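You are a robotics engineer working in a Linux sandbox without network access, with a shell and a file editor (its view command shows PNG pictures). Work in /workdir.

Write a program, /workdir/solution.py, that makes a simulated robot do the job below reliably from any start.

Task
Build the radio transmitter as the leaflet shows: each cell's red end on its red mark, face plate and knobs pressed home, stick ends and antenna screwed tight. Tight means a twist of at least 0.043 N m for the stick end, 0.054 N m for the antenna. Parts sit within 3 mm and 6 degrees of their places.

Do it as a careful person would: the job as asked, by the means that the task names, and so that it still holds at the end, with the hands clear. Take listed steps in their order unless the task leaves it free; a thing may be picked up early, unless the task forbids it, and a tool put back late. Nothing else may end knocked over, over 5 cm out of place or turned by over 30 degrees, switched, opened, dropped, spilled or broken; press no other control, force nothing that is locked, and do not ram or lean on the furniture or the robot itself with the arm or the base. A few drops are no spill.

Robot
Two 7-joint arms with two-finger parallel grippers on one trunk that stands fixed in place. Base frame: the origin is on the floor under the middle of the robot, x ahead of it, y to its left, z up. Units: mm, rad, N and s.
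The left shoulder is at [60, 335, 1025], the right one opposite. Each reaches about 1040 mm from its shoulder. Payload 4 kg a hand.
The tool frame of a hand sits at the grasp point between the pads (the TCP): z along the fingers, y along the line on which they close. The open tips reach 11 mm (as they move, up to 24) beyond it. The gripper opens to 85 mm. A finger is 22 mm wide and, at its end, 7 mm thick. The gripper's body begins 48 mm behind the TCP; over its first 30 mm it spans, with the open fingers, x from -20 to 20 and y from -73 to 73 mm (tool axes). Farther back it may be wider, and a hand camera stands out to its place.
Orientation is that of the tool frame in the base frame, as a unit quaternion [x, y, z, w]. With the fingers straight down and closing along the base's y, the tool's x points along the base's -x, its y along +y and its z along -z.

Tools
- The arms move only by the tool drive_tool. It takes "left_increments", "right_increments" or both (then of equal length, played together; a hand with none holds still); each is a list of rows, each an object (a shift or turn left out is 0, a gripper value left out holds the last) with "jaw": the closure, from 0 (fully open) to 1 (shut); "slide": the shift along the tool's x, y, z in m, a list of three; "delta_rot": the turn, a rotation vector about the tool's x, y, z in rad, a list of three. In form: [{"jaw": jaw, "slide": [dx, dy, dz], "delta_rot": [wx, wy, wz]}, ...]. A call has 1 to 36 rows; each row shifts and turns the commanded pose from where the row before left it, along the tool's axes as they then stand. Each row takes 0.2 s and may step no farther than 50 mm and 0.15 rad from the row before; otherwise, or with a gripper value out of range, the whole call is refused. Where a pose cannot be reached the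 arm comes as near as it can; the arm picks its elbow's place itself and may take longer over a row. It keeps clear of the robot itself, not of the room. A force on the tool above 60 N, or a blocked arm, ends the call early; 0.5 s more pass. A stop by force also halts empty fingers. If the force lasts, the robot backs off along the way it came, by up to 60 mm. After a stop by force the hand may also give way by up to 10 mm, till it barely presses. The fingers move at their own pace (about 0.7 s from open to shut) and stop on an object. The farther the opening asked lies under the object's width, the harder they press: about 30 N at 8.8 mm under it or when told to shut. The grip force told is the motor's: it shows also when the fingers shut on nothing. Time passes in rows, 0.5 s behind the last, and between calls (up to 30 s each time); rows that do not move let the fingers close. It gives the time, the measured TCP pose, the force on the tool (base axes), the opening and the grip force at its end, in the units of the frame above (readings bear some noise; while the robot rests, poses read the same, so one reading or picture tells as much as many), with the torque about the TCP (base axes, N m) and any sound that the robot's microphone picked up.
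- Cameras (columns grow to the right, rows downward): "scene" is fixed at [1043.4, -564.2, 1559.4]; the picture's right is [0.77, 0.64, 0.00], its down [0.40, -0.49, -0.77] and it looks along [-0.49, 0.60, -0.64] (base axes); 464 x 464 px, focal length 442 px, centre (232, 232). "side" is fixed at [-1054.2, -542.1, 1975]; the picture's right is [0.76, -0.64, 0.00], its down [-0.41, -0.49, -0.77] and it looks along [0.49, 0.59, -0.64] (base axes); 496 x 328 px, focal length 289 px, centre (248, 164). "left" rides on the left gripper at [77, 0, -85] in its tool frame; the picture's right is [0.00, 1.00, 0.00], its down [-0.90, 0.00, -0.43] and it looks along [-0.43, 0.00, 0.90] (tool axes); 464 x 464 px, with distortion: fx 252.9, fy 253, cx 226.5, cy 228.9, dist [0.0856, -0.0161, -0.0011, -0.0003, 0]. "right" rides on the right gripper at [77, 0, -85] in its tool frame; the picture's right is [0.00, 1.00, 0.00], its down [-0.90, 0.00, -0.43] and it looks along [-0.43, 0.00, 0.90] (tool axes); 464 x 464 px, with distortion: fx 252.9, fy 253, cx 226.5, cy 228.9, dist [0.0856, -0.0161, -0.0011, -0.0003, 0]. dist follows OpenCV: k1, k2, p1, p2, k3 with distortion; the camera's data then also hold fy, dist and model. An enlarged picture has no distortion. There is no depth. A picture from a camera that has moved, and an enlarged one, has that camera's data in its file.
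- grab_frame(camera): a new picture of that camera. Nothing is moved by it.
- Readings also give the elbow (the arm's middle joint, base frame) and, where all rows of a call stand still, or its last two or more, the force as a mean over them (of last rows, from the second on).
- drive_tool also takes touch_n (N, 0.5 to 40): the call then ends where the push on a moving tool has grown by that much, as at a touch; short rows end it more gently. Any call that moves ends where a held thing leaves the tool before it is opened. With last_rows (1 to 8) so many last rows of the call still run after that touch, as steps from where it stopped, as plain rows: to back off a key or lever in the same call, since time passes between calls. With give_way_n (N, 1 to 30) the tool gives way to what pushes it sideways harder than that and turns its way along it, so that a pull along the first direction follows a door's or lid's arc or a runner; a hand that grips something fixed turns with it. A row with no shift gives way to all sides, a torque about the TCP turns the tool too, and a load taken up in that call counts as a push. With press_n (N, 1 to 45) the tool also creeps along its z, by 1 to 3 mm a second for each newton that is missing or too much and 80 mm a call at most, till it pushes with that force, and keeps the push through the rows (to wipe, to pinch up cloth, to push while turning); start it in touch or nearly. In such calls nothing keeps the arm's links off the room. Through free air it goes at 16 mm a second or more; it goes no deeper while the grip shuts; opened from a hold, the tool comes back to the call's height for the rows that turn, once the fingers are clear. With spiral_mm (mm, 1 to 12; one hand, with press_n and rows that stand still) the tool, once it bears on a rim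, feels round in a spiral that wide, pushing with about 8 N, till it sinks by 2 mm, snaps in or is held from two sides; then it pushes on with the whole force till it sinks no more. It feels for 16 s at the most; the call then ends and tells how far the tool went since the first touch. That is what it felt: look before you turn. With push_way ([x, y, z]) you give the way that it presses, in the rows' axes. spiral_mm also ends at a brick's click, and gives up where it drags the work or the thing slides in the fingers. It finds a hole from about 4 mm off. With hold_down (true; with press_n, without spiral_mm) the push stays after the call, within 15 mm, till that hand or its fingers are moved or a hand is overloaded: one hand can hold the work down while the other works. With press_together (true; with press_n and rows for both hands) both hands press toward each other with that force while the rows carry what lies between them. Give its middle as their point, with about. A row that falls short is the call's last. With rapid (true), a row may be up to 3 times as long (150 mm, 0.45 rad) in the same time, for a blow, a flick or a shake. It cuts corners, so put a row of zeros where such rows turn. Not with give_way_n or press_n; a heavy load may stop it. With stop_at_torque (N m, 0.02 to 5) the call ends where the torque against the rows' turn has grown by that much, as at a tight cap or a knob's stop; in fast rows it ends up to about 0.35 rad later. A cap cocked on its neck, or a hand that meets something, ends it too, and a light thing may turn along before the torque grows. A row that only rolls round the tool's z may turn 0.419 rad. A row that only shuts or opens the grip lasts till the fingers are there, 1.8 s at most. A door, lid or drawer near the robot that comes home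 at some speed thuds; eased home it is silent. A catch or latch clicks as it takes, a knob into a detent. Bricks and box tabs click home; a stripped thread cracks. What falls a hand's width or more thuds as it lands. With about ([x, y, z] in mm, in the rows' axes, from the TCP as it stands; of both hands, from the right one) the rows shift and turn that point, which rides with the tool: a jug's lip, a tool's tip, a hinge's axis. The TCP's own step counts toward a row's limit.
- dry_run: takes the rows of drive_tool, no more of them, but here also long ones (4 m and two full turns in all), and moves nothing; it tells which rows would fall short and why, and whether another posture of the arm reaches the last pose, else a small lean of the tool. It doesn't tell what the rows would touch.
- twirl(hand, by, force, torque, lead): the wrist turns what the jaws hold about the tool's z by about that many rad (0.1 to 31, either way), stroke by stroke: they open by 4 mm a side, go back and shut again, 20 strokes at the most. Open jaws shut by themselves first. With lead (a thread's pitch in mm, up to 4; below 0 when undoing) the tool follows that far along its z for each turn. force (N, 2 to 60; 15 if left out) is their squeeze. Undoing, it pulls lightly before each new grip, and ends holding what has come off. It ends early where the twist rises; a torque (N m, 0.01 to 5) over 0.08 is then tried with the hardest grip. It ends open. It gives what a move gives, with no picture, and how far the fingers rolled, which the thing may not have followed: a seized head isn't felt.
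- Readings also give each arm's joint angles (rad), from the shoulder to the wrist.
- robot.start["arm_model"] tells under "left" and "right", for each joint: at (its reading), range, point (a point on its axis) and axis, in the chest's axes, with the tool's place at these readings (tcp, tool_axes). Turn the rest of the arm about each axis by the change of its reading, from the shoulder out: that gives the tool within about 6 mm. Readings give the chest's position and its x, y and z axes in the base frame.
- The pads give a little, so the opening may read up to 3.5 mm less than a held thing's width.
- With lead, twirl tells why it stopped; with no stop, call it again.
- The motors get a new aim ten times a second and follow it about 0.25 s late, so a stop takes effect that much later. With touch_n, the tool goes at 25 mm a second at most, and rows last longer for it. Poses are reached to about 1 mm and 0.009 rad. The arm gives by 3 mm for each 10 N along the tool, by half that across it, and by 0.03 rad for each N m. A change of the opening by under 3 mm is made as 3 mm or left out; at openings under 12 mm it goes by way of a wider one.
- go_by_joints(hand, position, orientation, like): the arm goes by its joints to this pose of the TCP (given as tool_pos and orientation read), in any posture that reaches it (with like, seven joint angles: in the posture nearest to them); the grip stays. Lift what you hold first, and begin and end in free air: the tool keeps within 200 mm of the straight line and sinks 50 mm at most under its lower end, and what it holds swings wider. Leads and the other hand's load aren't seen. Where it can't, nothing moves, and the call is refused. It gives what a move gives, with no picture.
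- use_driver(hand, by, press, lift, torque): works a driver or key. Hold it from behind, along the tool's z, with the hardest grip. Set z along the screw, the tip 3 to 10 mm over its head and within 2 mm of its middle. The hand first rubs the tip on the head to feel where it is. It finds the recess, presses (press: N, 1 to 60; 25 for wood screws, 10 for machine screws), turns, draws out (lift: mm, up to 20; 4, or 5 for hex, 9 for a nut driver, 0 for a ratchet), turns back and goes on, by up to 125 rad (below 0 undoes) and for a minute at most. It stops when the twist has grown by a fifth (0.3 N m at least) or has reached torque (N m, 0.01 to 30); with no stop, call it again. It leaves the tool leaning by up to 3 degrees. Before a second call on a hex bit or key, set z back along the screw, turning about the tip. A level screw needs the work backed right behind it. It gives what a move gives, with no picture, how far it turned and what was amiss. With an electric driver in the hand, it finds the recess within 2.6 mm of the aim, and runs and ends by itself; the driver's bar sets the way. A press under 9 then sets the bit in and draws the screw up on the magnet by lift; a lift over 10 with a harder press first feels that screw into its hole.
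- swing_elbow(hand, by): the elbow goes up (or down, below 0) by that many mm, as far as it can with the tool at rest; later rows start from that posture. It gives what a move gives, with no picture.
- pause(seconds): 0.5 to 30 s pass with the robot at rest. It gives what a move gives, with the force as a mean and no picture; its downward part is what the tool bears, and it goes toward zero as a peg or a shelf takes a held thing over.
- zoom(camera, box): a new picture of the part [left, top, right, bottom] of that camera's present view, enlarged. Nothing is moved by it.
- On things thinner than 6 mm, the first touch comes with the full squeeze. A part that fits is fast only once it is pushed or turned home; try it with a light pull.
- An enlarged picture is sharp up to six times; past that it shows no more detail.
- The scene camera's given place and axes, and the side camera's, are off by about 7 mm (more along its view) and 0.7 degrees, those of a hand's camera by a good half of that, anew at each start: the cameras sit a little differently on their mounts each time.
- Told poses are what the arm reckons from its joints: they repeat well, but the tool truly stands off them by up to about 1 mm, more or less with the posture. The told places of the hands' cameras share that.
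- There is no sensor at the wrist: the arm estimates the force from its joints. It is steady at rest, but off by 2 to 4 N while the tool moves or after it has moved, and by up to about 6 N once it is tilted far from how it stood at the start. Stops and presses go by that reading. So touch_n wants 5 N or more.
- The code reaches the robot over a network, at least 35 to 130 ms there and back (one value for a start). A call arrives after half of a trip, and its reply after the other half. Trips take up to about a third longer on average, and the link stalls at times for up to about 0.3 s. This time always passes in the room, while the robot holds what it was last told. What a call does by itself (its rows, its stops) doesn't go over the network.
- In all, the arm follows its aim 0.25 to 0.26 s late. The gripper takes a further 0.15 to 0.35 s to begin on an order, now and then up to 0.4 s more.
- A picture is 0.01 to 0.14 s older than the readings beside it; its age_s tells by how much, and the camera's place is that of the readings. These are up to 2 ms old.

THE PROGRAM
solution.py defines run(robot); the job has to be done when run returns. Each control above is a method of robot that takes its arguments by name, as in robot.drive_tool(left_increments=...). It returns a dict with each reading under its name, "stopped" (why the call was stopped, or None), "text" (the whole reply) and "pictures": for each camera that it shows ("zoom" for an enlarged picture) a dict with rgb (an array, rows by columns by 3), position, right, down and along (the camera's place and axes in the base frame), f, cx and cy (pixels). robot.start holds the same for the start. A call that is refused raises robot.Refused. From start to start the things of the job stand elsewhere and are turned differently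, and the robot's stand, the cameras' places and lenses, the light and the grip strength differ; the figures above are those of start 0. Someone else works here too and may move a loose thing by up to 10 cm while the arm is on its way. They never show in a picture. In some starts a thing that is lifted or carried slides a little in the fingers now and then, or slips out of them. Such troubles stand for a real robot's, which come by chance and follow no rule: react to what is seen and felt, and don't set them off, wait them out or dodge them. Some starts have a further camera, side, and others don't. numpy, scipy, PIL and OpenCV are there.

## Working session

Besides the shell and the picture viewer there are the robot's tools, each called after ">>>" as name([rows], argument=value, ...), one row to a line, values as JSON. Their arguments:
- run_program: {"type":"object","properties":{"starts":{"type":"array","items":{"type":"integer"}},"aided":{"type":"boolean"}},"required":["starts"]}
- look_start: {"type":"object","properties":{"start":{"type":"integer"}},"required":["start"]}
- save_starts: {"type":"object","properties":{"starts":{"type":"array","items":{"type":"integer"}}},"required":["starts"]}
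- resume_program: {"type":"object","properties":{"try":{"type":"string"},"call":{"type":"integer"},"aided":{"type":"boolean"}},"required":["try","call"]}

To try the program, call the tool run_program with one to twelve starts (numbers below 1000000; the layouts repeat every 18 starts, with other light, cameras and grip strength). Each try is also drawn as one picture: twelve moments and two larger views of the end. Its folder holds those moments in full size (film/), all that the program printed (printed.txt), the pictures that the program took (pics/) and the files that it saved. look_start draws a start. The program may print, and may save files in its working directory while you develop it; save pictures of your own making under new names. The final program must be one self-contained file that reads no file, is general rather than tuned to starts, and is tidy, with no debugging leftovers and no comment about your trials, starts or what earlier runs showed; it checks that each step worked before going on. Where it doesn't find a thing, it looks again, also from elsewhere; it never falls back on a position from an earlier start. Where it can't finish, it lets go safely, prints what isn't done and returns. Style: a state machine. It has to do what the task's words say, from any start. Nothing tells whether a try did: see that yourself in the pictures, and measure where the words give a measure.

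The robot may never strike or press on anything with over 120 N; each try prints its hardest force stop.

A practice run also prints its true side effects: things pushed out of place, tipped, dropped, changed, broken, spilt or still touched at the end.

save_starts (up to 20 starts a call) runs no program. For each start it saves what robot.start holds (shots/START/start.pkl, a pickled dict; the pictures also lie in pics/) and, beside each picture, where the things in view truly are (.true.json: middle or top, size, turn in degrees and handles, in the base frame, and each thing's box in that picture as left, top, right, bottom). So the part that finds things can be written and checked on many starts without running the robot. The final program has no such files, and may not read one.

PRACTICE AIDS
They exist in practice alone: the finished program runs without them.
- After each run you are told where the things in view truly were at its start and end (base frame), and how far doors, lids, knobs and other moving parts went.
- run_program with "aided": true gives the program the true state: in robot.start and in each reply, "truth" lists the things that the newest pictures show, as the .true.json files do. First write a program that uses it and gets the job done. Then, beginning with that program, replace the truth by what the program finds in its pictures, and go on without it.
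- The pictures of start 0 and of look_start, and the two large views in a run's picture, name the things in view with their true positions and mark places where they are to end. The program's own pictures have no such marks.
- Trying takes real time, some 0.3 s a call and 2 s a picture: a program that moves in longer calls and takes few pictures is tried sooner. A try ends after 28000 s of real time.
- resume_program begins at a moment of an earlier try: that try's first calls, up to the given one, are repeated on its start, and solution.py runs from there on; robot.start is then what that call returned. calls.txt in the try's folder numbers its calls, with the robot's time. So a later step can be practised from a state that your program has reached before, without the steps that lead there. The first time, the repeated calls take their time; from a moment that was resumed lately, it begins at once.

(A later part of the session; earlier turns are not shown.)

>>> run_program(starts=[41,42,43,44,45,46,47,48,49,51,52,53], aided=true)

```text
start 41: the program ran to its end; ended at 1468 s after 749 calls; force stops 0; side effects: none; picture: runs/023_start41/film.png
truly, at the start (base frame, mm): stick gimbal middle [497.0, 48.0, 772.0], turned 95.0 degrees; stick gimbal middle [806.0, -178.0, 778.0], turned 4.0 degrees; radio module middle [638.0, -140.0, 762.0], turned -16.0 degrees; display module middle [699.0, -149.0, 765.0], turned -99.0 degrees; round cell middle [570.0, -154.0, 761.0], turned 0.0 degrees; round cell middle [570.0, -216.0, 761.0], turned -180.0 degrees; stick end middle [558.0, 4.0, 759.0], turned 164.0 degrees; stick end middle [632.0, -211.0, 759.0], turned -173.0 degrees; trim knob middle [570.0, 355.0, 748.0], turned -159.0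 degrees; trim knob middle [541.0, 270.0, 760.0], turned 139.0 degrees; face plate middle [710.0, 250.0, 774.0], turned -90.0 degrees; menu knob middle [543.0, 161.0, 760.0], turned 158.0 degrees; antenna middle [780.0, -227.0, 796.0], turned -90.0 degrees; gear grease jar middle [590.0, 420.0, 769.0], turned -90.0 degrees; folded teal t-shirt middle [638.0, -385.0, 771.0], turned -89.0 degrees; canopy polish bottle middle [665.0, 420.0, 789.0], turned -90.0 degrees
truly, at the end (base frame, mm): stick gimbal middle [715.0, 91.0, 782.0], turned 179.0 degrees; stick gimbal middle [714.0, -3.0, 782.0], turned 89.0 degrees; radio module middle [715.0, 45.0, 766.0], turned -91.0 degrees; display module middle [620.0, 50.0, 769.0], turned -91.0 degrees; round cell middle [664.0, 86.0, 771.0], turned -91.0 degrees; stick end middle [715.0, 91.0, 811.0], turned 164.0 degrees; stick end middle [714.0, -3.0, 811.0], turned -130.0 degrees; trim knob middle [757.0, -18.0, 797.0], turned -91.0 degrees; trim knob middle [759.0, 106.0, 797.0], turned -140.0 degrees; face plate middle [685.0, 45.0, 795.0], turned -90.0 degrees; menu knob middle [620.0, -16.0, 797.0], turned -122.0 degrees; antenna middle [759.0, 44.0, 832.0], turned 113.0 degrees; gear grease jar middle [590.0, 422.0, 769.0], turned -90.0 degrees; folded teal t-shirt middle [638.0, -385.0, 771.0], turned -89.0 degrees; canopy polish bottle middle [665.0, 420.0, 789.0], turned -90.0 degrees; folded teal t-shirt middle [647.0, -392.0, 750.0], turned -91.0 degrees
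pick: the antenna is not where it was
carry: the right arm stopped in row 5 (right hand): the held thing left the tool; the commanded pose is now the measured one
recover: the stick gimbal is not where it was
carry: the right arm stopped in row 15 (right hand): the held thing left the tool; the commanded pose is now the measured one
recover: the cell is not where it was
The transmitter is built.

start 42: the program ran to its end; ended at 1324 s after 641 calls; force stops 0; side effects: none; picture: runs/023_start42/film.png
truly, at the start (base frame, mm): stick gimbal middle [580.0, -105.0, 778.0], turned 80.0 degrees; stick gimbal middle [835.0, -152.0, 772.0], turned 2.0 degrees; radio module middle [737.0, -213.0, 762.0], turned 101.0 degrees; display module middle [637.0, -163.0, 765.0], turned -102.0 degrees; round cell middle [570.0, -154.0, 761.0], turned 0.0 degrees; round cell middle [570.0, -216.0, 761.0], turned -180.0 degrees; stick end middle [747.0, -115.0, 759.0], turned -13.0 degrees; stick end middle [701.0, -170.0, 759.0], turned 168.0 degrees; trim knob middle [532.0, 342.0, 760.0], turned -135.0 degrees; trim knob middle [549.0, 193.0, 760.0], turned -35.0 degrees; face plate middle [710.0, 250.0, 774.0], turned -90.0 degrees; menu knob middle [554.0, 101.0, 760.0], turned -177.0 degrees; antenna middle [780.0, -227.0, 796.0], turned -90.0 degrees; folded teal t-shirt middle [638.0, -385.0, 771.0], turned -89.0 degrees; transmitter building board middle [665.0, 45.0, 752.0], turned -90.0 degrees; transmitter case middle [685.0, 45.0, 775.0], turned -90.0 degrees
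truly, at the end (base frame, mm): stick gimbal middle [715.0, 91.0, 782.0], turned 90.0 degrees; stick gimbal middle [715.0, -3.0, 782.0], turned 89.0 degrees; radio module middle [715.0, 45.0, 766.0], turned 89.0 degrees; display module middle [621.0, 51.0, 769.0], turned -90.0 degrees; round cell middle [665.0, 84.0, 771.0], turned -90.0 degrees; round cell middle [664.0, 5.0, 771.0], turned -91.0 degrees; stick end middle [715.0, 91.0, 811.0], turned -126.0 degrees; stick end middle [715.0, -3.0, 811.0], turned -108.0 degrees; trim knob middle [758.0, -18.0, 797.0], turned 133.0 degrees; trim knob middle [759.0, 106.0, 797.0], turned 122.0 degrees; face plate middle [685.0, 45.0, 795.0], turned -90.0 degrees; menu knob middle [621.0, -17.0, 797.0], turned -148.0 degrees; antenna middle [759.0, 44.0, 832.0], turned -54.0 degrees; gear grease jar middle [590.0, 420.0, 769.0], turned -90.0 degrees; folded teal t-shirt middle [638.0, -385.0, 771.0], turned -89.0 degrees; canopy polish bottle middle [665.0, 420.0, 789.0], turned -90.0 degrees
pick: the stick gimbal is not where it was
The transmitter is built.

start 43: the program ran to its end; ended at 1497 s after 655 calls; force stops 0; side effects: none; picture: runs/023_start43/film.png
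truly, at the start (base frame, mm): stick gimbal middle [530.0, 90.0, 778.0], turned 95.0 degrees; stick gimbal middle [765.0, -170.0, 778.0], turned -94.0 degrees; radio module middle [839.0, -155.0, 751.0], turned 15.0 degrees; display module middle [719.0, -225.0, 765.0], turned -12.0 degrees; round cell middle [570.0, -154.0, 761.0], turned 0.0 degrees; round cell middle [570.0, -216.0, 761.0], turned -180.0 degrees; stick end middle [507.0, 170.0, 747.0], turned -175.0 degrees; stick end middle [660.0, -184.0, 759.0], turned -138.0 degrees; trim knob middle [497.0, 309.0, 748.0], turned 90.0 degrees; trim knob middle [530.0, 269.0, 760.0], turned -173.0 degrees; face plate middle [710.0, 250.0, 774.0], turned -90.0 degrees; menu knob middle [842.0, 70.0, 748.0], turned 31.0 degrees; antenna middle [780.0, -227.0, 796.0], turned -90.0 degrees; gear grease jar middle [590.0, 420.0, 769.0], turned -90.0 degrees; canopy polish bottle middle [665.0, 420.0, 789.0], turned -90.0 degrees; transmitter case middle [685.0, 45.0, 775.0], turned -90.0 degrees
truly, at the end (base frame, mm): stick gimbal middle [716.0, 90.0, 782.0], turned 0.0 degrees; stick gimbal middle [716.0, -3.0, 782.0], turned -91.0 degrees; radio module middle [716.0, 43.0, 766.0], turned -90.0 degrees; display module middle [621.0, 48.0, 769.0], turned 90.0 degrees; round cell middle [666.0, 84.0, 771.0], turned -90.0 degrees; round cell middle [665.0, 4.0, 771.0], turned -91.0 degrees; stick end middle [716.0, 90.0, 811.0], turned 52.0 degrees; stick end middle [716.0, -3.0, 811.0], turned -136.0 degrees; trim knob middle [759.0, -18.0, 797.0], turned -52.0 degrees; trim knob middle [759.0, 106.0, 797.0], turned -28.0 degrees; face plate middle [686.0, 44.0, 795.0], turned -90.0 degrees; menu knob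 middle [622.0, -18.0, 797.0], turned -62.0 degrees; antenna middle [760.0, 44.0, 832.0], turned -4.0 degrees; gear grease jar middle [590.0, 420.0, 769.0], turned -90.0 degrees; folded teal t-shirt middle [638.0, -385.0, 771.0], turned -89.0 degrees; canopy polish bottle middle [665.0, 420.0, 789.0], turned -90.0 degrees
pick: the antenna is not where it was
The transmitter is built.

start 44: the program ran to its end; ended at 1318 s after 612 calls; force stops 0; side effects: none; picture: runs/023_start44/film.png
truly, at the start (base frame, mm): stick gimbal middle [830.0, -22.0, 774.0], turned 137.0 degrees; stick gimbal middle [710.0, -212.0, 778.0], turned -76.0 degrees; radio module middle [638.0, -233.0, 762.0], turned 133.0 degrees; display module middle [700.0, -115.0, 765.0], turned -93.0 degrees; round cell middle [570.0, -154.0, 761.0], turned 0.0 degrees; round cell middle [570.0, -216.0, 761.0], turned -180.0 degrees; stick end middle [623.0, -100.0, 759.0], turned -34.0 degrees; stick end middle [802.0, -158.0, 759.0], turned 6.0 degrees; trim knob middle [572.0, 328.0, 760.0], turned -180.0 degrees; trim knob middle [534.0, 37.0, 760.0], turned 29.0 degrees; face plate middle [710.0, 250.0, 774.0], turned -90.0 degrees; menu knob middle [542.0, 150.0, 760.0], turned 174.0 degrees; antenna middle [780.0, -227.0, 796.0], turned -90.0 degrees; transmitter case middle [685.0, 45.0, 775.0], turned -90.0 degrees; transmitter building board middle [665.0, 45.0, 752.0], turned -90.0 degrees; folded teal t-shirt middle [638.0, -385.0, 771.0], turned -89.0 degrees
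truly, at the end (base frame, mm): stick gimbal middle [716.0, 91.0, 782.0], turned 179.0 degrees; stick gimbal middle [716.0, -3.0, 782.0], turned 89.0 degrees; radio module middle [715.0, 44.0, 766.0], turned 90.0 degrees; display module middle [621.0, 49.0, 769.0], turned -90.0 degrees; round cell middle [665.0, 84.0, 771.0], turned -90.0 degrees; round cell middle [665.0, 4.0, 771.0], turned -91.0 degrees; stick end middle [716.0, 91.0, 811.0], turned 163.0 degrees; stick end middle [716.0, -3.0, 811.0], turned -179.0 degrees; trim knob middle [759.0, -18.0, 797.0], turned 95.0 degrees; trim knob middle [759.0, 106.0, 797.0], turned 118.0 degrees; face plate middle [686.0, 44.0, 795.0], turned -90.0 degrees; menu knob middle [622.0, -18.0, 797.0], turned -80.0 degrees; antenna middle [760.0, 44.0, 832.0], turned -9.0 degrees; gear grease jar middle [590.0, 420.0, 769.0], turned -90.0 degrees; folded teal t-shirt middle [638.0, -385.0, 771.0], turned -89.0 degrees; canopy polish bottle middle [665.0, 420.0, 789.0], turned -90.0 degrees
pick: the radio module is not where it was
The transmitter is built.

start 45: the program ran to its end; ended at 1288 s after 582 calls; force stops 0; side effects: none; picture: runs/023_start45/film.png
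truly, at the start (base frame, mm): stick gimbal middle [832.0, 33.0, 773.0], turned -143.0 degrees; stick gimbal middle [752.0, -160.0, 778.0], turned 1.0 degrees; radio module middle [659.0, -219.0, 762.0], turned -68.0 degrees; display module middle [700.0, -115.0, 765.0], turned -93.0 degrees; round cell middle [570.0, -154.0, 761.0], turned 0.0 degrees; round cell middle [570.0, -216.0, 761.0], turned -180.0 degrees; stick end middle [507.0, 32.0, 752.0], turned -96.0 degrees; stick end middle [699.0, -177.0, 759.0], turned -96.0 degrees; trim knob middle [528.0, 295.0, 760.0], turned 80.0 degrees; trim knob middle [556.0, 123.0, 760.0], turned 170.0 degrees; face plate middle [710.0, 250.0, 774.0], turned -90.0 degrees; menu knob middle [530.0, -63.0, 760.0], turned 17.0 degrees; antenna middle [780.0, -227.0, 796.0], turned -90.0 degrees; folded teal t-shirt middle [638.0, -385.0, 771.0], turned -89.0 degrees; folded teal t-shirt middle [647.0, -392.0, 750.0], turned -91.0 degrees; transmitter case middle [685.0, 45.0, 775.0], turned -90.0 degrees
truly, at the end (base frame, mm): stick gimbal middle [716.0, 92.0, 782.0], turned -91.0 degrees; stick gimbal middle [715.0, -3.0, 782.0], turned 90.0 degrees; radio module middle [716.0, 44.0, 766.0], turned 90.0 degrees; display module middle [621.0, 51.0, 769.0], turned -90.0 degrees; round cell middle [665.0, 85.0, 771.0], turned -90.0 degrees; round cell middle [664.0, 5.0, 771.0], turned -90.0 degrees; stick end middle [716.0, 92.0, 811.0], turned 99.0 degrees; stick end middle [715.0, -3.0, 811.0], turned 163.0 degrees; trim knob middle [758.0, -17.0, 797.0], turned 176.0 degrees; trim knob middle [759.0, 107.0, 797.0], turned 145.0 degrees; face plate middle [686.0, 45.0, 795.0], turned -90.0 degrees; menu knob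 middle [621.0, -17.0, 797.0], turned -166.0 degrees; antenna middle [760.0, 45.0, 832.0], turned -46.0 degrees; gear grease jar middle [590.0, 420.0, 769.0], turned -90.0 degrees; folded teal t-shirt middle [638.0, -385.0, 771.0], turned -89.0 degrees; canopy polish bottle middle [665.0, 420.0, 789.0], turned -90.0 degrees
The transmitter is built.

start 46: the program ran to its end; ended at 1315 s after 610 calls; force stops 0; side effects: none; picture: runs/023_start46/film.png
truly, at the start (base frame, mm): stick gimbal middle [558.0, -59.0, 778.0], turned 172.0 degrees; stick gimbal middle [781.0, -140.0, 778.0], turned 110.0 degrees; radio module middle [636.0, -123.0, 762.0], turned 88.0 degrees; display module middle [700.0, -115.0, 765.0], turned -93.0 degrees; round cell middle [570.0, -154.0, 761.0], turned 0.0 degrees; round cell middle [570.0, -216.0, 761.0], turned -180.0 degrees; stick end middle [856.0, -29.0, 747.0], turned 47.0 degrees; stick end middle [652.0, -203.0, 759.0], turned -146.0 degrees; trim knob middle [510.0, 351.0, 748.0], turned -128.0 degrees; trim knob middle [698.0, -64.0, 760.0], turned -142.0 degrees; face plate middle [710.0, 250.0, 774.0], turned -90.0 degrees; menu knob middle [531.0, 168.0, 760.0], turned -43.0 degrees; antenna middle [780.0, -227.0, 796.0], turned -90.0 degrees; gear grease jar middle [590.0, 420.0, 769.0], turned -90.0 degrees; transmitter building board middle [665.0, 45.0, 752.0], turned -90.0 degrees; transmitter case middle [685.0, 45.0, 775.0], turned -90.0 degrees
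truly, at the end (base frame, mm): stick gimbal middle [715.0, 91.0, 782.0], turned -91.0 degrees; stick gimbal middle [715.0, -3.0, 782.0], turned 88.0 degrees; radio module middle [715.0, 44.0, 766.0], turned 89.0 degrees; display module middle [620.0, 50.0, 769.0], turned -91.0 degrees; round cell middle [664.0, 84.0, 771.0], turned -91.0 degrees; stick end middle [715.0, 91.0, 811.0], turned 99.0 degrees; stick end middle [715.0, -3.0, 811.0], turned -102.0 degrees; trim knob middle [757.0, -18.0, 797.0], turned 94.0 degrees; trim knob middle [759.0, 106.0, 797.0], turned 151.0 degrees; face plate middle [685.0, 45.0, 795.0], turned -90.0 degrees; menu knob middle [620.0, -16.0, 797.0], turned 51.0 degrees; antenna middle [759.0, 44.0, 832.0], turned -44.0 degrees; gear grease jar middle [590.0, 420.0, 769.0], turned -90.0 degrees; folded teal t-shirt middle [638.0, -385.0, 771.0], turned -89.0 degrees; canopy polish bottle middle [665.0, 420.0, 789.0], turned -90.0 degrees; folded teal t-shirt middle [647.0, -392.0, 750.0], turned -91.0 degrees
carry: the right arm stopped in row 16 (right hand): the held thing left the tool; the commanded pose is now the measured one
recover: the stick end is not where it was
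The transmitter is built.

start 47: the program ran to its end; ended at 758 s after 501 calls; force stops 0; side effects: none; picture: runs/023_start47/film.png
truly, at the start (base frame, mm): stick gimbal middle [839.0, 60.0, 772.0], turned 16.0 degrees; stick gimbal middle [765.0, -170.0, 778.0], turned -94.0 degrees; radio module middle [718.0, -118.0, 762.0], turned 95.0 degrees; display module middle [700.0, -160.0, 765.0], turned 176.0 degrees; round cell middle [570.0, -154.0, 761.0], turned 0.0 degrees; round cell middle [570.0, -216.0, 761.0], turned -180.0 degrees; stick end middle [540.0, -39.0, 759.0], turned -38.0 degrees; stick end middle [605.0, -120.0, 759.0], turned -124.0 degrees; trim knob middle [535.0, 318.0, 760.0], turned -173.0 degrees; trim knob middle [557.0, 283.0, 760.0], turned 158.0 degrees; face plate middle [710.0, 250.0, 774.0], turned -90.0 degrees; menu knob middle [557.0, 81.0, 760.0], turned 52.0 degrees; antenna middle [780.0, -227.0, 796.0], turned -90.0 degrees; transmitter building board middle [665.0, 45.0, 752.0], turned -90.0 degrees; transmitter case middle [685.0, 45.0, 775.0], turned -90.0 degrees; folded teal t-shirt middle [638.0, -385.0, 771.0], turned -89.0 degrees
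truly, at the end (base frame, mm): stick gimbal middle [716.0, 91.0, 782.0], turned -91.0 degrees; stick gimbal middle [716.0, -3.0, 782.0], turned -180.0 degrees; radio module middle [716.0, 44.0, 766.0], turned 90.0 degrees; display module middle [621.0, 50.0, 769.0], turned 90.0 degrees; round cell middle [666.0, 84.0, 771.0], turned -90.0 degrees; round cell middle [665.0, 4.0, 771.0], turned -90.0 degrees; stick end middle [540.0, -39.0, 759.0], turned -38.0 degrees; stick end middle [605.0, -120.0, 759.0], turned -124.0 degrees; trim knob middle [535.0, 318.0, 760.0], turned -173.0 degrees; trim knob middle [557.0, 283.0, 760.0], turned 158.0 degrees; face plate middle [686.0, 44.0, 796.0], turned -90.0 degrees; menu knob middle [557.0, 81.0, 760.0], turned 52.0 degrees; antenna middle [780.0, -227.0, 796.0], turned -90.0 degrees; gear grease jar middle [590.0, 420.0, 769.0], turned -90.0 degrees; folded teal t-shirt middle [638.0, -385.0, 771.0], turned -89.0 degrees; canopy polish bottle middle [665.0, 420.0, 789.0], turned -90.0 degrees
check: the face plate does not seem to be in its place
inspect: the radio module is not where it was
survey: the radio module is not to be seen
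survey: the radio module is not to be seen
survey: the radio module is not to be seen
survey: the radio module is not to be seen
Not fitted: radio module, cell, cell, display module, face plate, stick end, stick end, menu knob, trim knob, trim knob, antenna

start 48: the program crashed; ended at 625 s after 393 calls; force stops 0; side effects: none; picture: runs/023_start48/film.png
truly, at the start (base frame, mm): stick gimbal middle [522.0, -43.0, 778.0], turned 109.0 degrees; stick gimbal middle [782.0, -265.0, 778.0], turned 56.0 degrees; radio module middle [705.0, -320.0, 762.0], turned -6.0 degrees; display module middle [696.0, -256.0, 765.0], turned 170.0 degrees; round cell middle [570.0, -254.0, 761.0], turned 0.0 degrees; round cell middle [570.0, -316.0, 761.0], turned -180.0 degrees; stick end middle [822.0, -191.0, 752.0], turned -126.0 degrees; stick end middle [633.0, -346.0, 759.0], turned -35.0 degrees; trim knob middle [558.0, 265.0, 748.0], turned -2.0 degrees; trim knob middle [533.0, -155.0, 760.0], turned 46.0 degrees; face plate middle [710.0, 150.0, 774.0], turned -90.0 degrees; menu knob middle [666.0, -171.0, 760.0], turned 103.0 degrees; antenna middle [780.0, -327.0, 796.0], turned -90.0 degrees; folded teal t-shirt middle [638.0, -485.0, 771.0], turned -89.0 degrees; folded teal t-shirt middle [647.0, -492.0, 750.0], turned -91.0 degrees; transmitter case middle [685.0, -55.0, 775.0], turned -90.0 degrees
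truly, at the end (base frame, mm): stick gimbal middle [716.0, -8.0, 782.0], turned 90.0 degrees; stick gimbal middle [716.0, -102.0, 782.0], turned -180.0 degrees; radio module middle [716.0, -55.0, 766.0], turned -90.0 degrees; display module middle [621.0, -49.0, 769.0], turned 90.0 degrees; round cell middle [664.0, -14.0, 771.0], turned -90.0 degrees; round cell middle [664.0, -95.0, 771.0], turned -90.0 degrees; stick end middle [560.0, -193.0, 759.0], turned -147.0 degrees; stick end middle [633.0, -346.0, 759.0], turned -35.0 degrees; trim knob middle [558.0, 265.0, 748.0], turned -2.0 degrees; trim knob middle [533.0, -155.0, 760.0], turned 46.0 degrees; face plate middle [686.0, -55.0, 795.0], turned -90.0 degrees; menu knob middle [666.0, -171.0, 760.0], turned 103.0 degrees; antenna middle [780.0, -327.0, 796.0], turned -90.0 degrees; transmitter building board middle [665.0, -55.0, 752.0], turned -90.0 degrees; transmitter case middle [686.0, -55.0, 775.0], turned -90.0 degrees; gear grease jar middle [590.0, 320.0, 769.0], turned -90.0 degrees
pick: the fingers did not close on the display module
inspect: the display module is not where it was
pick: the fingers did not close on the stick end
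carry: a move was refused: it found no way there; nothing moved
pick: the right arm stopped in row 1 (right hand): the held thing left the tool; the commanded pose is now the measured one
pick: the right arm stopped in row 1 (right hand): the held thing left the tool; the commanded pose is now the measured one
inspect: the stick end is not where it was
pick: the fingers did not close on the stick end
Traceback (most recent call last):
  File "solution.py", line 1909, in run
    try: _run(Recorder(robot))
         ~~~~^^^^^^^^^^^^^^^^^
  File "solution.py", line 1825, in run
    Job(robot).run()
    ~~~~~~~~~~~~~~^^
  File "solution.py", line 1460, in run
    state = getattr(self, state.name.lower())()
  File "solution.py", line 1914, in recover
    if Dev.n>7: raise SystemError('dev limit')
                ^^^^^^^^^^^^^^^^^^^^^^^^^^^^^^
SystemError: dev limit

start 49: the program ran to its end; ended at 1386 s after 631 calls; force stops 0; side effects: none; picture: runs/023_start49/film.png
truly, at the start (base frame, mm): stick gimbal middle [835.0, -126.0, 773.0], turned -142.0 degrees; stick gimbal middle [765.0, -220.0, 778.0], turned -94.0 degrees; radio module middle [668.0, -261.0, 762.0], turned -87.0 degrees; display module middle [700.0, -165.0, 765.0], turned -93.0 degrees; round cell middle [570.0, -204.0, 761.0], turned 0.0 degrees; round cell middle [570.0, -266.0, 761.0], turned -180.0 degrees; stick end middle [549.0, 114.0, 759.0], turned -21.0 degrees; stick end middle [651.0, -217.0, 759.0], turned 139.0 degrees; trim knob middle [494.0, 262.0, 748.0], turned 89.0 degrees; trim knob middle [503.0, 202.0, 748.0], turned 92.0 degrees; face plate middle [710.0, 200.0, 774.0], turned -90.0 degrees; menu knob middle [560.0, -107.0, 760.0], turned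 157.0 degrees; antenna middle [780.0, -277.0, 796.0], turned -90.0 degrees; transmitter case middle [685.0, -5.0, 775.0], turned -90.0 degrees; folded teal t-shirt middle [638.0, -435.0, 771.0], turned -89.0 degrees; transmitter building board middle [665.0, -5.0, 752.0], turned -90.0 degrees
truly, at the end (base frame, mm): stick gimbal middle [716.0, 42.0, 782.0], turned -90.0 degrees; stick gimbal middle [716.0, -52.0, 782.0], turned -91.0 degrees; radio module middle [716.0, -5.0, 766.0], turned -90.0 degrees; display module middle [621.0, 1.0, 769.0], turned -90.0 degrees; round cell middle [665.0, 35.0, 771.0], turned -90.0 degrees; round cell middle [665.0, -46.0, 771.0], turned -90.0 degrees; stick end middle [716.0, 42.0, 811.0], turned 57.0 degrees; stick end middle [716.0, -52.0, 811.0], turned -129.0 degrees; trim knob middle [759.0, -67.0, 797.0], turned -80.0 degrees; trim knob middle [759.0, 57.0, 797.0], turned -133.0 degrees; face plate middle [686.0, -5.0, 795.0], turned -90.0 degrees; menu knob middle [622.0, -67.0, 797.0], turned -24.0 degrees; antenna middle [760.0, -5.0, 832.0], turned -34.0 degrees; gear grease jar middle [590.0, 370.0, 769.0], turned -90.0 degrees; folded teal t-shirt middle [638.0, -435.0, 771.0], turned -89.0 degrees; canopy polish bottle middle [665.0, 370.0, 789.0], turned -90.0 degrees
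check: the radio module does not seem to be in its place
The transmitter is built.

start 51: the program ran to its end; ended at 1511 s after 724 calls; force stops 0; side effects: none; picture: runs/023_start51/film.png
truly, at the start (base frame, mm): stick gimbal middle [838.0, 21.0, 772.0], turned -106.0 degrees; stick gimbal middle [765.0, -170.0, 778.0], turned -94.0 degrees; radio module middle [704.0, -197.0, 762.0], turned -3.0 degrees; display module middle [700.0, -137.0, 765.0], turned -27.0 degrees; round cell middle [570.0, -154.0, 761.0], turned 0.0 degrees; round cell middle [570.0, -216.0, 761.0], turned -180.0 degrees; stick end middle [594.0, 159.0, 759.0], turned 127.0 degrees; stick end middle [643.0, -192.0, 759.0], turned 180.0 degrees; trim knob middle [550.0, 297.0, 760.0], turned 33.0 degrees; trim knob middle [521.0, 169.0, 760.0], turned -61.0 degrees; face plate middle [710.0, 250.0, 774.0], turned -90.0 degrees; menu knob middle [545.0, 224.0, 760.0], turned -111.0 degrees; antenna middle [780.0, -227.0, 796.0], turned -90.0 degrees; transmitter building board middle [665.0, 45.0, 752.0], turned -90.0 degrees; transmitter case middle [685.0, 45.0, 775.0], turned -90.0 degrees; folded teal t-shirt middle [638.0, -385.0, 771.0], turned -89.0 degrees
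truly, at the end (base frame, mm): stick gimbal middle [716.0, 91.0, 782.0], turned -90.0 degrees; stick gimbal middle [716.0, -3.0, 782.0], turned -90.0 degrees; radio module middle [716.0, 43.0, 766.0], turned 90.0 degrees; display module middle [622.0, 49.0, 769.0], turned -90.0 degrees; round cell middle [666.0, 84.0, 771.0], turned -90.0 degrees; round cell middle [665.0, 3.0, 771.0], turned -91.0 degrees; stick end middle [716.0, 91.0, 811.0], turned -175.0 degrees; stick end middle [716.0, -3.0, 811.0], turned -131.0 degrees; trim knob middle [759.0, -18.0, 797.0], turned 167.0 degrees; trim knob middle [759.0, 106.0, 797.0], turned -51.0 degrees; face plate middle [686.0, 44.0, 795.0], turned -90.0 degrees; menu knob middle [622.0, -18.0, 797.0], turned -55.0 degrees; antenna middle [760.0, 44.0, 832.0], turned -51.0 degrees; gear grease jar middle [590.0, 420.0, 769.0], turned -90.0 degrees; folded teal t-shirt middle [638.0, -385.0, 771.0], turned -89.0 degrees; canopy polish bottle middle [665.0, 420.0, 789.0], turned -90.0 degrees
insert: the face plate does not go in
pick: the fingers did not close on the stick end
press: the trim knob does not snap in
inspect: the trim knob is not where it was
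inspect: the antenna is not where it was
The transmitter is built.

start 52: the program ran to its end; ended at 1305 s after 582 calls; force stops 0; side effects: none; picture: runs/023_start52/film.png
truly, at the start (base frame, mm): stick gimbal middle [830.0, 88.0, 774.0], turned 27.0 degrees; stick gimbal middle [802.0, -169.0, 778.0], turned 155.0 degrees; radio module middle [638.0, -139.0, 762.0], turned -115.0 degrees; display module middle [700.0, -115.0, 765.0], turned -93.0 degrees; round cell middle [570.0, -154.0, 761.0], turned 0.0 degrees; round cell middle [570.0, -216.0, 761.0], turned -180.0 degrees; stick end middle [593.0, 184.0, 759.0], turned -50.0 degrees; stick end middle [694.0, -174.0, 759.0], turned -10.0 degrees; trim knob middle [560.0, 327.0, 760.0], turned 124.0 degrees; trim knob middle [543.0, 227.0, 760.0], turned -104.0 degrees; face plate middle [710.0, 250.0, 774.0], turned -90.0 degrees; menu knob middle [526.0, 53.0, 760.0], turned 85.0 degrees; antenna middle [780.0, -227.0, 796.0], turned -90.0 degrees; folded teal t-shirt middle [638.0, -385.0, 771.0], turned -89.0 degrees; folded teal t-shirt middle [647.0, -392.0, 750.0], turned -91.0 degrees; transmitter case middle [685.0, 45.0, 775.0], turned -90.0 degrees
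truly, at the end (base frame, mm): stick gimbal middle [716.0, 92.0, 782.0], turned 179.0 degrees; stick gimbal middle [715.0, -2.0, 782.0], turned 179.0 degrees; radio module middle [715.0, 45.0, 766.0], turned 89.0 degrees; display module middle [620.0, 51.0, 769.0], turned -91.0 degrees; round cell middle [664.0, 86.0, 771.0], turned -91.0 degrees; round cell middle [664.0, 4.0, 771.0], turned -91.0 degrees; stick end middle [716.0, 92.0, 811.0], turned 149.0 degrees; stick end middle [715.0, -2.0, 811.0], turned -127.0 degrees; trim knob middle [758.0, -18.0, 797.0], turned 52.0 degrees; trim knob middle [759.0, 106.0, 797.0], turned -165.0 degrees; face plate middle [685.0, 45.0, 795.0], turned -91.0 degrees; menu knob middle [621.0, -16.0, 797.0], turned -126.0 degrees; antenna middle [759.0, 44.0, 832.0], turned -44.0 degrees; gear grease jar middle [590.0, 420.0, 769.0], turned -90.0 degrees; folded teal t-shirt middle [638.0, -385.0, 771.0], turned -89.0 degrees; canopy polish bottle middle [665.0, 420.0, 789.0], turned -90.0 degrees
The transmitter is built.

start 53: the program ran to its end; ended at 620 s after 444 calls; force stops 0; side effects: none; picture: runs/023_start53/film.png
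truly, at the start (base frame, mm): stick gimbal middle [503.0, 42.0, 774.0], turned -23.0 degrees; stick gimbal middle [794.0, -75.0, 778.0], turned -168.0 degrees; radio module middle [705.0, -170.0, 762.0], turned -6.0 degrees; display module middle [700.0, -65.0, 765.0], turned -93.0 degrees; round cell middle [570.0, -104.0, 761.0], turned 0.0 degrees; round cell middle [570.0, -166.0, 761.0], turned -180.0 degrees; stick end middle [589.0, -37.0, 759.0], turned 83.0 degrees; stick end middle [657.0, -158.0, 759.0], turned -100.0 degrees; trim knob middle [589.0, 383.0, 760.0], turned 97.0 degrees; trim knob middle [548.0, 205.0, 760.0], turned -107.0 degrees; face plate middle [710.0, 300.0, 774.0], turned -90.0 degrees; menu knob middle [526.0, 100.0, 760.0], turned 79.0 degrees; antenna middle [780.0, -177.0, 796.0], turned -90.0 degrees; folded teal t-shirt middle [638.0, -335.0, 771.0], turned -89.0 degrees; folded teal t-shirt middle [647.0, -342.0, 750.0], turned -91.0 degrees; gear grease jar middle [590.0, 470.0, 769.0], turned -90.0 degrees
truly, at the end (base frame, mm): stick gimbal middle [714.0, 47.0, 782.0], turned 90.0 degrees; stick gimbal middle [714.0, 141.0, 782.0], turned -180.0 degrees; radio module middle [714.0, 94.0, 766.0], turned -90.0 degrees; display module middle [619.0, 99.0, 769.0], turned -90.0 degrees; round cell middle [664.0, 134.0, 771.0], turned -90.0 degrees; round cell middle [664.0, 54.0, 771.0], turned -91.0 degrees; stick end middle [589.0, -37.0, 759.0], turned 83.0 degrees; stick end middle [657.0, -158.0, 759.0], turned -100.0 degrees; trim knob middle [589.0, 383.0, 760.0], turned 97.0 degrees; trim knob middle [548.0, 205.0, 760.0], turned -107.0 degrees; face plate middle [685.0, 94.0, 796.0], turned -90.0 degrees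; menu knob middle [526.0, 100.0, 760.0], turned 78.0 degrees; antenna middle [780.0, -177.0, 796.0], turned -90.0 degrees; gear grease jar middle [590.0, 470.0, 769.0], turned -90.0 degrees; folded teal t-shirt middle [638.0, -335.0, 771.0], turned -89.0 degrees; canopy polish bottle middle [665.0, 470.0, 789.0], turned -90.0 degrees
check: the face plate does not seem to be in its place
inspect: the radio module is not where it was
survey: the radio module is not to be seen
survey: the radio module is not to be seen
survey: the radio module is not to be seen
survey: the radio module is not to be seen
Not fitted: radio module, cell, cell, display module, face plate, stick end, stick end, menu knob, trim knob, trim knob, antenna
```

```bash
cd /workdir; tail -qn1 runs/023_start*/log.txt; for r in 47 53; do echo "=== $r"; awk '/^PICK.*face plate/{p=1} p{print; n++} n>48{exit}' runs/023_start$r/log.txt | cut -c1-210; done
```

```text
END t1468 calls 749 real 2680 cpu 81
END t1324 calls 641 real 2335 cpu 70
END t1497 calls 655 real 2536 cpu 88
END t1318 calls 612 real 2289 cpu 55
END t1288 calls 582 real 2223 cpu 44
END t1315 calls 610 real 2299 cpu 53
END t758 calls 501 real 1141 cpu 64
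END t625 calls 393 real 886 cpu 67
END t1386 calls 631 real 2381 cpu 54
END t1511 calls 724 real 2651 cpu 65
END t1304 calls 582 real 2250 cpu 44
END t620 calls 444 real 897 cpu 55
=== 47
PICK #239 t414 face plate
    .l n13 [667.   43.2 895.8] e[ 0.4 -0.8  0.6] a0.2 F[0.4 1.1 0.3] w85.1  
   fit locate_case case sup 0.91 d[-0.1 -0.3 -0. ] r[ 0.   0.1 -0.1] 
    .l n8 [700.7 250.7 841.3] e[-0.1  1.4 -0.7] a0.3 F[ 0.1 -0.3  1.5] w85.1  
   fit pick face plate sup 1.00 d[-0.1  0.1  0.1] r[-0.2  0.2 -0. ] TRUE d[ 1.  -0.2  1.5] y-90 t0
    .l n4 [711.1 249.5 831.1] e[ 0.2 -0.2 -0.2] a0.1 F[-0.8 -0.6  0.8] w23.9  
    .l n9 [711.  249.5 797.9] e[ 0.1 -0.2 -0.4] a0.1 F[ 0.  -0.6  1.7] w23.9 touch=7 
    .l n1 [710.9 249.5 798. ] e[-0.  -0.1 -0.2] a0.0 F[-0.4  0.1  3.2] w14.1  
    .l n3 [711.1 250.  831.3] e[ 0.2  0.3 -0. ] a0.1 F[ 0.1  0.4 -1.1] w14.1  
CARRY #247 t428 face plate
    .l n8 [685.3  44.2 850.7] e[0.7 0.5 0.7] a0.3 F[-0.7  0.8  0. ] w14.1  
   fit attempt face plate sup 0.94 d[-2.   0.   0.1] r[ 0.1  0.2 -0. ] TRUE d[ 0.7 -0.3  1.1] y-90 t1
   margins rise 0.0 room 37.2
    .l n1 [686.7  44.6 849.6] e[ 0.1  0.9 -0.1] a0.1 F[-1.   0.4 -1.2] w14.1  
INSERT #250 t432 face plate
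    .l n2 [687.1  44.3 835.4] e[ 0.5  0.6 -0.3] a0.1 F[-0.3  0.7 -0.3] w14.1  
    .l n1 [686.   43.7 835.1] e[-0.6 -0.  -0.6] a0.1 F[-0.1  1.   0. ] w14.1  
    .l n1 [686.4  43.7 836.2] e[-0.2 -0.   0.5] a0.1 F[ 0.   1.  -0.1] w14.1  
    .l n14 [687.3  43.2 832.4] e[ 0.7 -0.5 16.2] a0.2 F[0.2 0.4 1.1] w14.1 touch=6 stopped in row 8 (left hand): the force on the tool changed by as much
    .l n5 [687.2  43.2 832.4] e[-0.1  0.   0. ] a0.3 F[-0.4  0.9  6.8] w14.1 press=8 
    .l JUMP [687.2  43.2 832.4]
    .l n5 [685.1  45.8 819. ] e[ -2.1   2.6 -13.4] a1.2 F[-0.7  1.2  2.5] w14.1 press=12 spira=4 the left tool went since the first touch: [-2.4, 2.8, -13.6] | stopped in row 5 (left hand): it sank and bears ag
    .l JUMP [685.   45.5 819. ]
    .l n5 [685.3  45.3 818.7] e[ 0.2 -0.5 -0.3] a0.1 F[-5.2  3.9 15.4] w14.1 press=16 
    .l JUMP [685.2  45.3 818.9]
    .l n5 [686.5  44.8 818.6] e[ 1.2 -0.5 -0.1] a0.4 F[-5.5  3.6 20.3] w14.1 press=22 
    .l JUMP [686.3  44.9 818.8]
    .l n1 [686.2  44.9 817.7] e[-0.3  0.1 -0.9] a0.0 F[0.1 0.2 1.5] w18.2  heard: snap
    .l n3 [686.5  44.3 850.7] e[ 0.1 -0.5 -0.5] a0.1 F[ 0.4 -0.3 -0.7] w18.2  
PRESS #264 t454 face plate
    .l n4 [690.8  44.1 846.9] e[-0.6  0.4  0.2] a0.3 F[ 0.3 -0.2  0.2] w10.3  
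    .l n1 [690.8  44.1 846.9] e[-0.3  0.2  0.1] a0.2 F[ 0.2 -0.3  0.2] w0.0  
    .l n11 [692.   43.9 832. ] e[0.6 0.2 6.3] a0.3 F[-0.4  1.2  1.8] w0.0 touch=6 stopped in row 11 (left hand): the force on the tool changed by as muc
    .l n5 [692.4  43.5 831.9] e[ 0.4 -0.4 -0.1] a0.2 F[-10.7   6.9  25.9] w0.0 press=26 
    .l JUMP [692.5  43.5 832.1]
    .l n5 [692.4  43.5 831.8] e[ 0.   0.  -0.1] a0.2 F[-13.8   8.5  33.7] w0.0 press=36 
    .l JUMP [692.3  43.5 832.1]
    .l n3 [691.   43.6 855.5] e[-0.4 -0.1 -0.2] a0.2 F[-0.2  0.9  1.3] w0.0  
CHECK #272 t467 face plate
    .l n8 [675.6  68.  909.9] e[ 0.3 -0.1 -0.4] a0.3 F[ 0.9 -1.1  1.9] w84.7  
   fit seated face plate sup 1.00 d[2.8 0.8 1.9] r[0.1 0.3 0.2] TRUE d[1.7 0.5 0.4] y-90 t0
  SETBACK the face plate does not seem to be in its place
RECOVER #274 t470 face plate
CHOOSE #274 t470 face plate
REVIEW #274 t470 face plate
    .l n6 [668.8  74.5 978.9] e[ 0.3 -0.1  0.2] a0.3 F[0.6 1.1 1.3] w84.7  
   fit locate_case case sup 0.30 d[4.3 0.3 7.3] r[-0.   0.  -0.2] 
   fit seated radio module sup 0.00 d[0. 0. 0.] r[0. 0. 0.] TRUE d[-1.7 -0.3  0.5] y90 t0
   fit seated stick gimbal sup 1.00 d[ 2.   0.5 -0.2] r[ 0.  -0.5  0. ] TRUE d[ 1.2  0.2 -0.2] y-91 t0
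=== 53
PICK #210 t356 face plate
    .l n9 [664.5  95.1 894.5] e[-0.4  0.6 -0.8] a0.2 F[-0.6  0.5 -0.5] w85.2  
   fit locate_case case sup 0.93 d[ 0.2 -0.5  0. ] r[ 0.   0.  -0.2] 
    .l n8 [698.2 299.8 841.3] e[-0.6  0.1 -0.9] a0.2 F[-1.4 -1.   0.3] w85.2  
   fit pick face plate sup 1.00 d[-0.  -0.5  0.3] r[0.  0.1 0. ] TRUE d[-1.  -0.6  1.8] y-90 t0
    .l n4 [708.5 299.6 831.2] e[-0.3  0.3 -0.4] a0.2 F[-1.  -1.   0.2] w24.1  
    .l n9 [708.9 299.2 798.1] e[ 0.1 -0.1 -0.5] a0.3 F[-1.2 -1.   1.5] w24.1 touch=7 
    .l n1 [709.  299.3 798.3] e[ 0.2  0.  -0.1] a0.2 F[-0.9 -0.5  2.5] w14.0  
    .l n3 [708.7 299.3 832. ] e[-0.1 -0.   0.4] a0.3 F[-1.2 -1.1 -1.6] w14.0  
CARRY #218 t368 face plate
    .l n8 [682.8  94.1 848.9] e[-0.4 -0.1 -1.2] a0.3 F[-2.  -1.2 -1.4] w14.0  
   fit attempt face plate sup 0.96 d[ 0.7  0.  -0.1] r[ 0.2 -0.2 -0.1] TRUE d[-0.9 -0.3  1.5] y-90 t0
   margins rise 0.0 room 37.4
    .l n1 [682.6  94.2 849.9] e[ 0.  -0.  -0.3] a0.1 F[ 0.3  0.4 -1.2] w14.0  
INSERT #221 t371 face plate
    .l n2 [682.1  93.9 835.1] e[-0.5 -0.3 -1.1] a0.2 F[-0.2 -0.3 -0.3] w14.0  
    .l n1 [683.2  94.3 836.1] e[ 0.6  0.1 -0.1] a0.2 F[-1.7  0.1 -0.1] w14.0  
    .l n1 [682.4  93.5 836.6] e[-0.2 -0.7  0.4] a0.1 F[-2.3 -1.4 -0.1] w14.0  
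    .l n14 [682.9  94.6 819.7] e[0.3 0.4 3. ] a0.3 F[-1.8  1.3  2.1] w14.0 touch=6 stopped in row 14 (left hand): the force on the tool changed by as muc
    .l n5 [683.3  94.5 819.5] e[ 0.4 -0.1 -0.2] a0.1 F[-4.8  3.  14.8] w14.0 press=16 
    .l JUMP [683.3  94.7 819.7]
    .l n5 [683.8  94.7 819. ] e[ 0.5  0.2 -0.5] a0.1 F[-9.   4.2 20.3] w14.0 press=22 
    .l JUMP [683.4  94.8 819.4]
    .l n1 [683.4  94.7 818.6] e[-0.4  0.  -0.4] a0.0 F[-1.6 -0.7  1.2] w18.5  heard: snap
    .l n3 [683.4  94.4 851.7] e[-0.2 -0.3 -0.1] a0.0 F[-1.   0.  -0.5] w18.5  
PRESS #231 t385 face plate
    .l n5 [687.   93.9 845.1] e[-0.  -0.2 -0.4] a0.2 F[-1.3 -0.2  0.5] w10.4  
    .l n1 [687.  94. 845.] e[-0.  -0.  -0.4] a0.1 F[-1.1 -0.2  0.4] w0.0  
    .l n11 [687.2  94.6 830.5] e[0.2 0.5 6. ] a0.2 F[-2.6 -0.8  2.7] w0.0 touch=6 stopped in row 11 (left hand): the force on the tool changed by as muc
    .l n5 [687.4  94.5 830.4] e[ 0.2 -0.1 -0.1] a0.3 F[-11.4   3.2  25.9] w0.0 press=26 
    .l JUMP [687.4  94.5 830.5]
    .l n5 [687.5  94.5 830.4] e[0.1 0.  0. ] a0.2 F[-14.5   4.8  35.1] w0.0 press=36 
    .l JUMP [687.6  94.4 830.5]
    .l n3 [686.7  94.2 854. ] e[-0.3  0.1 -0.5] a0.3 F[-2.1 -1.1 -0.7] w0.0  
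CHECK #239 t397 face plate
    .l n8 [676.1 117.6 907.6] e[0.3 0.1 0.5] a0.4 F[-1.  -1.9 -0.2] w84.8  
   fit seated face plate sup 1.00 d[ 0.9 -0.9  2.5] r[ 0.2  0.2 -0.1] TRUE d[-0.8 -0.7  1.1] y-90 t0
  SETBACK the face plate does not seem to be in its place
RECOVER #241 t400 face plate
CHOOSE #241 t400 face plate
REVIEW #241 t400 face plate
    .l n4 [670.6 112.6 977.6] e[-0.3 -0.   0.3] a0.2 F[ 0.  -1.5  0. ] w84.8  
   fit locate_case case sup 0.19 d[1.7 0.4 7.6] r[-0.   0.   0.2] 
   fit seated radio module sup 0.00 d[0. 0. 0.] r[-0. -0.  0.] TRUE d[-1.3  0.1  0.6] y-90 t0
   fit seated stick gimbal sup 1.00 d[ 0.  -0.1 -0.3] r[ 0.1 -0.2 -0. ] TRUE d[-0.3 -0.  -0.1] y-180 t0
   fit seated stick gimbal sup 1.00 d[ 0.1  0.4 -0.3] r[-0.2  0.1 -0.1] TRUE d[-0.5  0.5 -0.4] y90 t0
   fit seated cell sup 0.00 d[0. 0. 0.] r[-0. -0. -0.] TRUE d[-1.6  1.   0.1] y-90 t11
   fit seated cell sup 0.00 d[0. 0. 0.] r[-0. -0. -0.] TRUE d[-1.8  1.  -0. ] y-91 t11
   fit seated display module sup 0.00 d[0. 0. 0.] r[-0. -0.  0.] TRUE d[-0.8  0.5  0. ] y-90 t0
```

```bash
cd /workdir && for r in 41 42 43 44 45 46 48 49 51 52; do echo "=== $r"; awk '/^INSERT.*face plate/{p=1} p&&/^CHOOSE/{p=0} p{print}' runs/023_start$r/log.txt | grep -v JUMP | grep -E 'touch|press|snap|seated|SETB|^[A-Z]' | cut -c1-150; done
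```

```text
=== 41
INSERT #400 t567 face plate
    .l n14 [683.3  44.2 818.6] e[ 1.3 -0.1  3. ] a0.3 F[-0.4  1.3  4. ] w14.1 touch=6 
    .l n5 [683.6  44.  818.3] e[ 1.1 -0.2  1.5] a0.3 F[-3.2  2.6 15. ] w14.1 press=16 
    .l n5 [683.7  43.9 817.3] e[ 0.1 -0.1 -1. ] a0.1 F[-9.   3.7 18.9] w14.1 press=22 heard: snap
CHECK #408 t579 face plate
   fit seated face plate sup 1.00 d[0.8 0.2 1.2] r[ 0.1 -0.   0.1] TRUE d[-0.8  0.3  0.6] y-90 t0
=== 42
INSERT #285 t413 face plate
    .l n13 [684.8  46.2 819.8] e[ 0.7 -0.1  2.9] a0.2 F[-0.7  2.   2.5] w13.9 touch=6 
    .l n5 [685.4  45.8 819.5] e[ 1.  -0.4  1.5] a0.4 F[-2.8  3.  14.9] w13.9 press=16 
    .l n5 [685.   46.  818.5] e[-0.4  0.2 -1. ] a0.2 F[-8.4  6.7 20.9] w13.9 press=22 heard: snap
CHECK #293 t425 face plate
   fit seated face plate sup 1.00 d[-0.4 -0.5  1.1] r[-0.1 -0.2 -0. ] TRUE d[-0.3 -0.3  1.2] y-90 t0
=== 43
INSERT #279 t491 face plate
    .l n14 [685.   44.7 819.1] e[0.7 0.1 3. ] a0.3 F[2.2 0.2 1.4] w14.0 touch=6 stopped in row 14 (left hand): the force on the tool changed by as muc
    .l n5 [685.4  44.6 818.7] e[ 0.4 -0.1 -0.4] a0.1 F[-2.6  2.9 15. ] w14.0 press=16 
    .l n5 [685.2  44.8 817.7] e[-0.2  0.2 -1. ] a0.1 F[-4.1  3.5 19.6] w14.0 press=22 heard: snap
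CHECK #288 t505 face plate
   fit seated face plate sup 1.00 d[ 0.6 -0.4  1.4] r[ 0.1 -0.1 -0.1] TRUE d[-0.5 -0.9  0.8] y-90 t0
=== 44
INSERT #261 t408 face plate
    .l n13 [684.4  44.6 819.3] e[0.5 0.1 3.4] a0.3 F[-0.4  0.9  4.7] w14.1 touch=6 
    .l n5 [684.8  44.5 819. ] e[ 0.7 -0.1  1.7] a0.2 F[-4.8  3.3 15.4] w14.1 press=16 
    .l n5 [684.6  44.9 817.9] e[-0.2  0.4 -1.1] a0.0 F[-7.8  4.6 19.1] w14.1 press=22 heard: snap
CHECK #269 t419 face plate
   fit seated face plate sup 1.00 d[ 0.1 -0.2  1.3] r[ 0.3 -0.1 -0.1] TRUE d[-0.3  0.3  0.3] y-90 t0
=== 45
INSERT #227 t373 face plate
    .l n14 [686.8  45.4 819.5] e[ 0.  -0.1  2.3] a0.2 F[-3.9  1.5  2.2] w14.0 touch=6 
    .l n5 [687.1  45.1 819.3] e[ 0.3 -0.4  1.2] a0.1 F[-8.7  4.4 15. ] w14.0 press=16 
    .l n5 [686.2  45.3 818.2] e[-0.9  0.2 -1.1] a0.4 F[-10.5   6.3  19.7] w14.0 press=22 heard: snap
CHECK #236 t385 face plate
   fit seated face plate sup 1.00 d[ 0.5 -0.   1.1] r[-0.1  0.2  0. ] TRUE d[0.5 0.3 1.4] y-90 t0
=== 46
INSERT #239 t377 face plate
    .l n14 [683.2  44.3 819.7] e[0.5 0.1 3.1] a0.3 F[-0.6  1.5  4.1] w14.0 touch=6 
    .l n5 [683.6  44.1 819.5] e[ 0.7 -0.1  1.6] a0.2 F[-2.6  3.3 14.3] w14.0 press=16 
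    .l n5 [683.5  44.  818.4] e[-0.1 -0.1 -1.1] a0.2 F[-7.8  6.  19.7] w14.0 press=22 heard: snap
CHECK #247 t389 face plate
   fit seated face plate sup 1.00 d[ 0.2 -0.6  1. ] r[-0.2 -0.   0.2] TRUE d[-0.6 -0.5  0.3] y-90 t0
=== 48
INSERT #251 t378 face plate
    .l n13 [685.5 -52.8 819.3] e[-0.4  0.2  2.9] a0.2 F[3.  0.9 3.6] w14.0 touch=6 
    .l n5 [686.  -53.  819.1] e[ 0.3 -0.1  1.5] a0.2 F[ 0.3  2.4 14.6] w14.0 press=16 
    .l n5 [686.4 -53.2 818.1] e[ 0.4 -0.2 -1. ] a0.1 F[-3.8  4.3 20.1] w14.0 press=22 heard: snap
CHECK #259 t390 face plate
   fit seated face plate sup 1.00 d[ 0.  -0.6  0.6] r[0.3 0.  0.1] TRUE d[1.2 1.3 0.7] y-90 t0
=== 49
INSERT #223 t355 face plate
    .l n13 [685.9  -4.9 819.4] e[ 0.5 -0.1  3.1] a0.3 F[-0.1  1.1  1.8] w14.1 touch=6 stopped in row 13 (left hand): the force on the tool changed by 
    .l n5 [686.1  -5.1 818.9] e[ 0.2 -0.2 -0.5] a0.3 F[-3.7  2.5 14.3] w14.1 press=16 
    .l n5 [685.6  -5.  817.7] e[-0.5  0.1 -1.2] a0.1 F[-8.3  5.7 18.9] w14.1 press=22 heard: snap
CHECK #231 t367 face plate
   fit seated face plate sup 1.00 d[0.1 0.9 1.2] r[-0.4  0.2  0. ] TRUE d[0.3 0.1 0.9] y-90 t0
=== 51
INSERT #231 t375 face plate
    .l n14 [689.6  44.7 834.3] e[ 1.1 -0.3 16.5] a0.3 F[ 1.  -0.1 -1.5] w14.0 touch=6 stopped in row 7 (left hand): the force on the tool changed by a
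    .l n5 [689.6  44.6 834.3] e[ 0.  -0.1  0. ] a0.2 F[0.8 0.6 6.5] w14.0 press=8 
    .l n5 [685.   45.7 827.4] e[-4.6  1.1 -6.9] a3.1 F[-1.2 -1.6  0. ] w14.0 press=12 spira=4 the left tool went since the first touch: [-4.9, 1.4, -6
  SETBACK the face plate does not go in
RECOVER #238 t387 face plate
    .l n6 [710.5 249.9 809.1] e[-0.3 -0.1 -0. ] a0.2 F[-0.1 -0.2 -2.7] w14.0 touch=7 
    .l n8 [710.9 249.9 800.1] e[ 0.1 -0.1  2. ] a0.6 F[-1.2 -0.3  0.7] w14.0 touch=5 
INSERT #265 t425 face plate
    .l n14 [688.7  45.1 834. ] e[ 0.8 -0.1 16.2] a0.1 F[-1.1  2.   1. ] w14.0 touch=6 stopped in row 6 (left hand): the force on the tool changed by a
    .l n5 [688.8  45.1 834. ] e[0.1 0.  0. ] a0.1 F[-2.5  1.1  5.9] w14.0 press=8 
    .l n5 [687.   47.7 820.6] e[ -1.8   2.6 -13.4] a0.2 F[1.3 0.2 0.2] w14.0 press=12 spira=4 the left tool went since the first touch: [-1.7, 2.6, -1
    .l n5 [687.3  47.4 820.4] e[ 0.3 -0.3 -0.2] a0.3 F[-3.1  2.1 14.6] w14.0 press=16 
    .l n5 [686.7  47.  819.3] e[-0.6 -0.4 -1.1] a0.3 F[-9.5  5.1 21.4] w14.0 press=22 heard: snap
CHECK #277 t443 face plate
   fit seated face plate sup 1.00 d[0.3 1.2 0.6] r[ 0.1  0.2 -0.1] TRUE d[1.2 0.4 0.8] y-90 t0
=== 52
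INSERT #224 t376 face plate
    .l n13 [686.7  45.  819.2] e[-0.8 -0.2  3.2] a0.3 F[ 0.7 -2.3  2. ] w14.0 touch=6 stopped in row 13 (left hand): the force on the tool changed by 
    .l n5 [687.1  44.8 819. ] e[ 0.4 -0.2 -0.2] a0.1 F[-4.5 -0.5 14.5] w14.0 press=16 
    .l n5 [686.4  44.6 818. ] e[-0.7 -0.2 -1. ] a0.2 F[-8.6  2.  18.2] w14.0 press=22 heard: snap
CHECK #234 t390 face plate
   fit seated face plate sup 1.00 d[0.5 0.3 1.1] r[ 0.   0.2 -0.1] TRUE d[1.  0.4 0.6] y-90 t0
```

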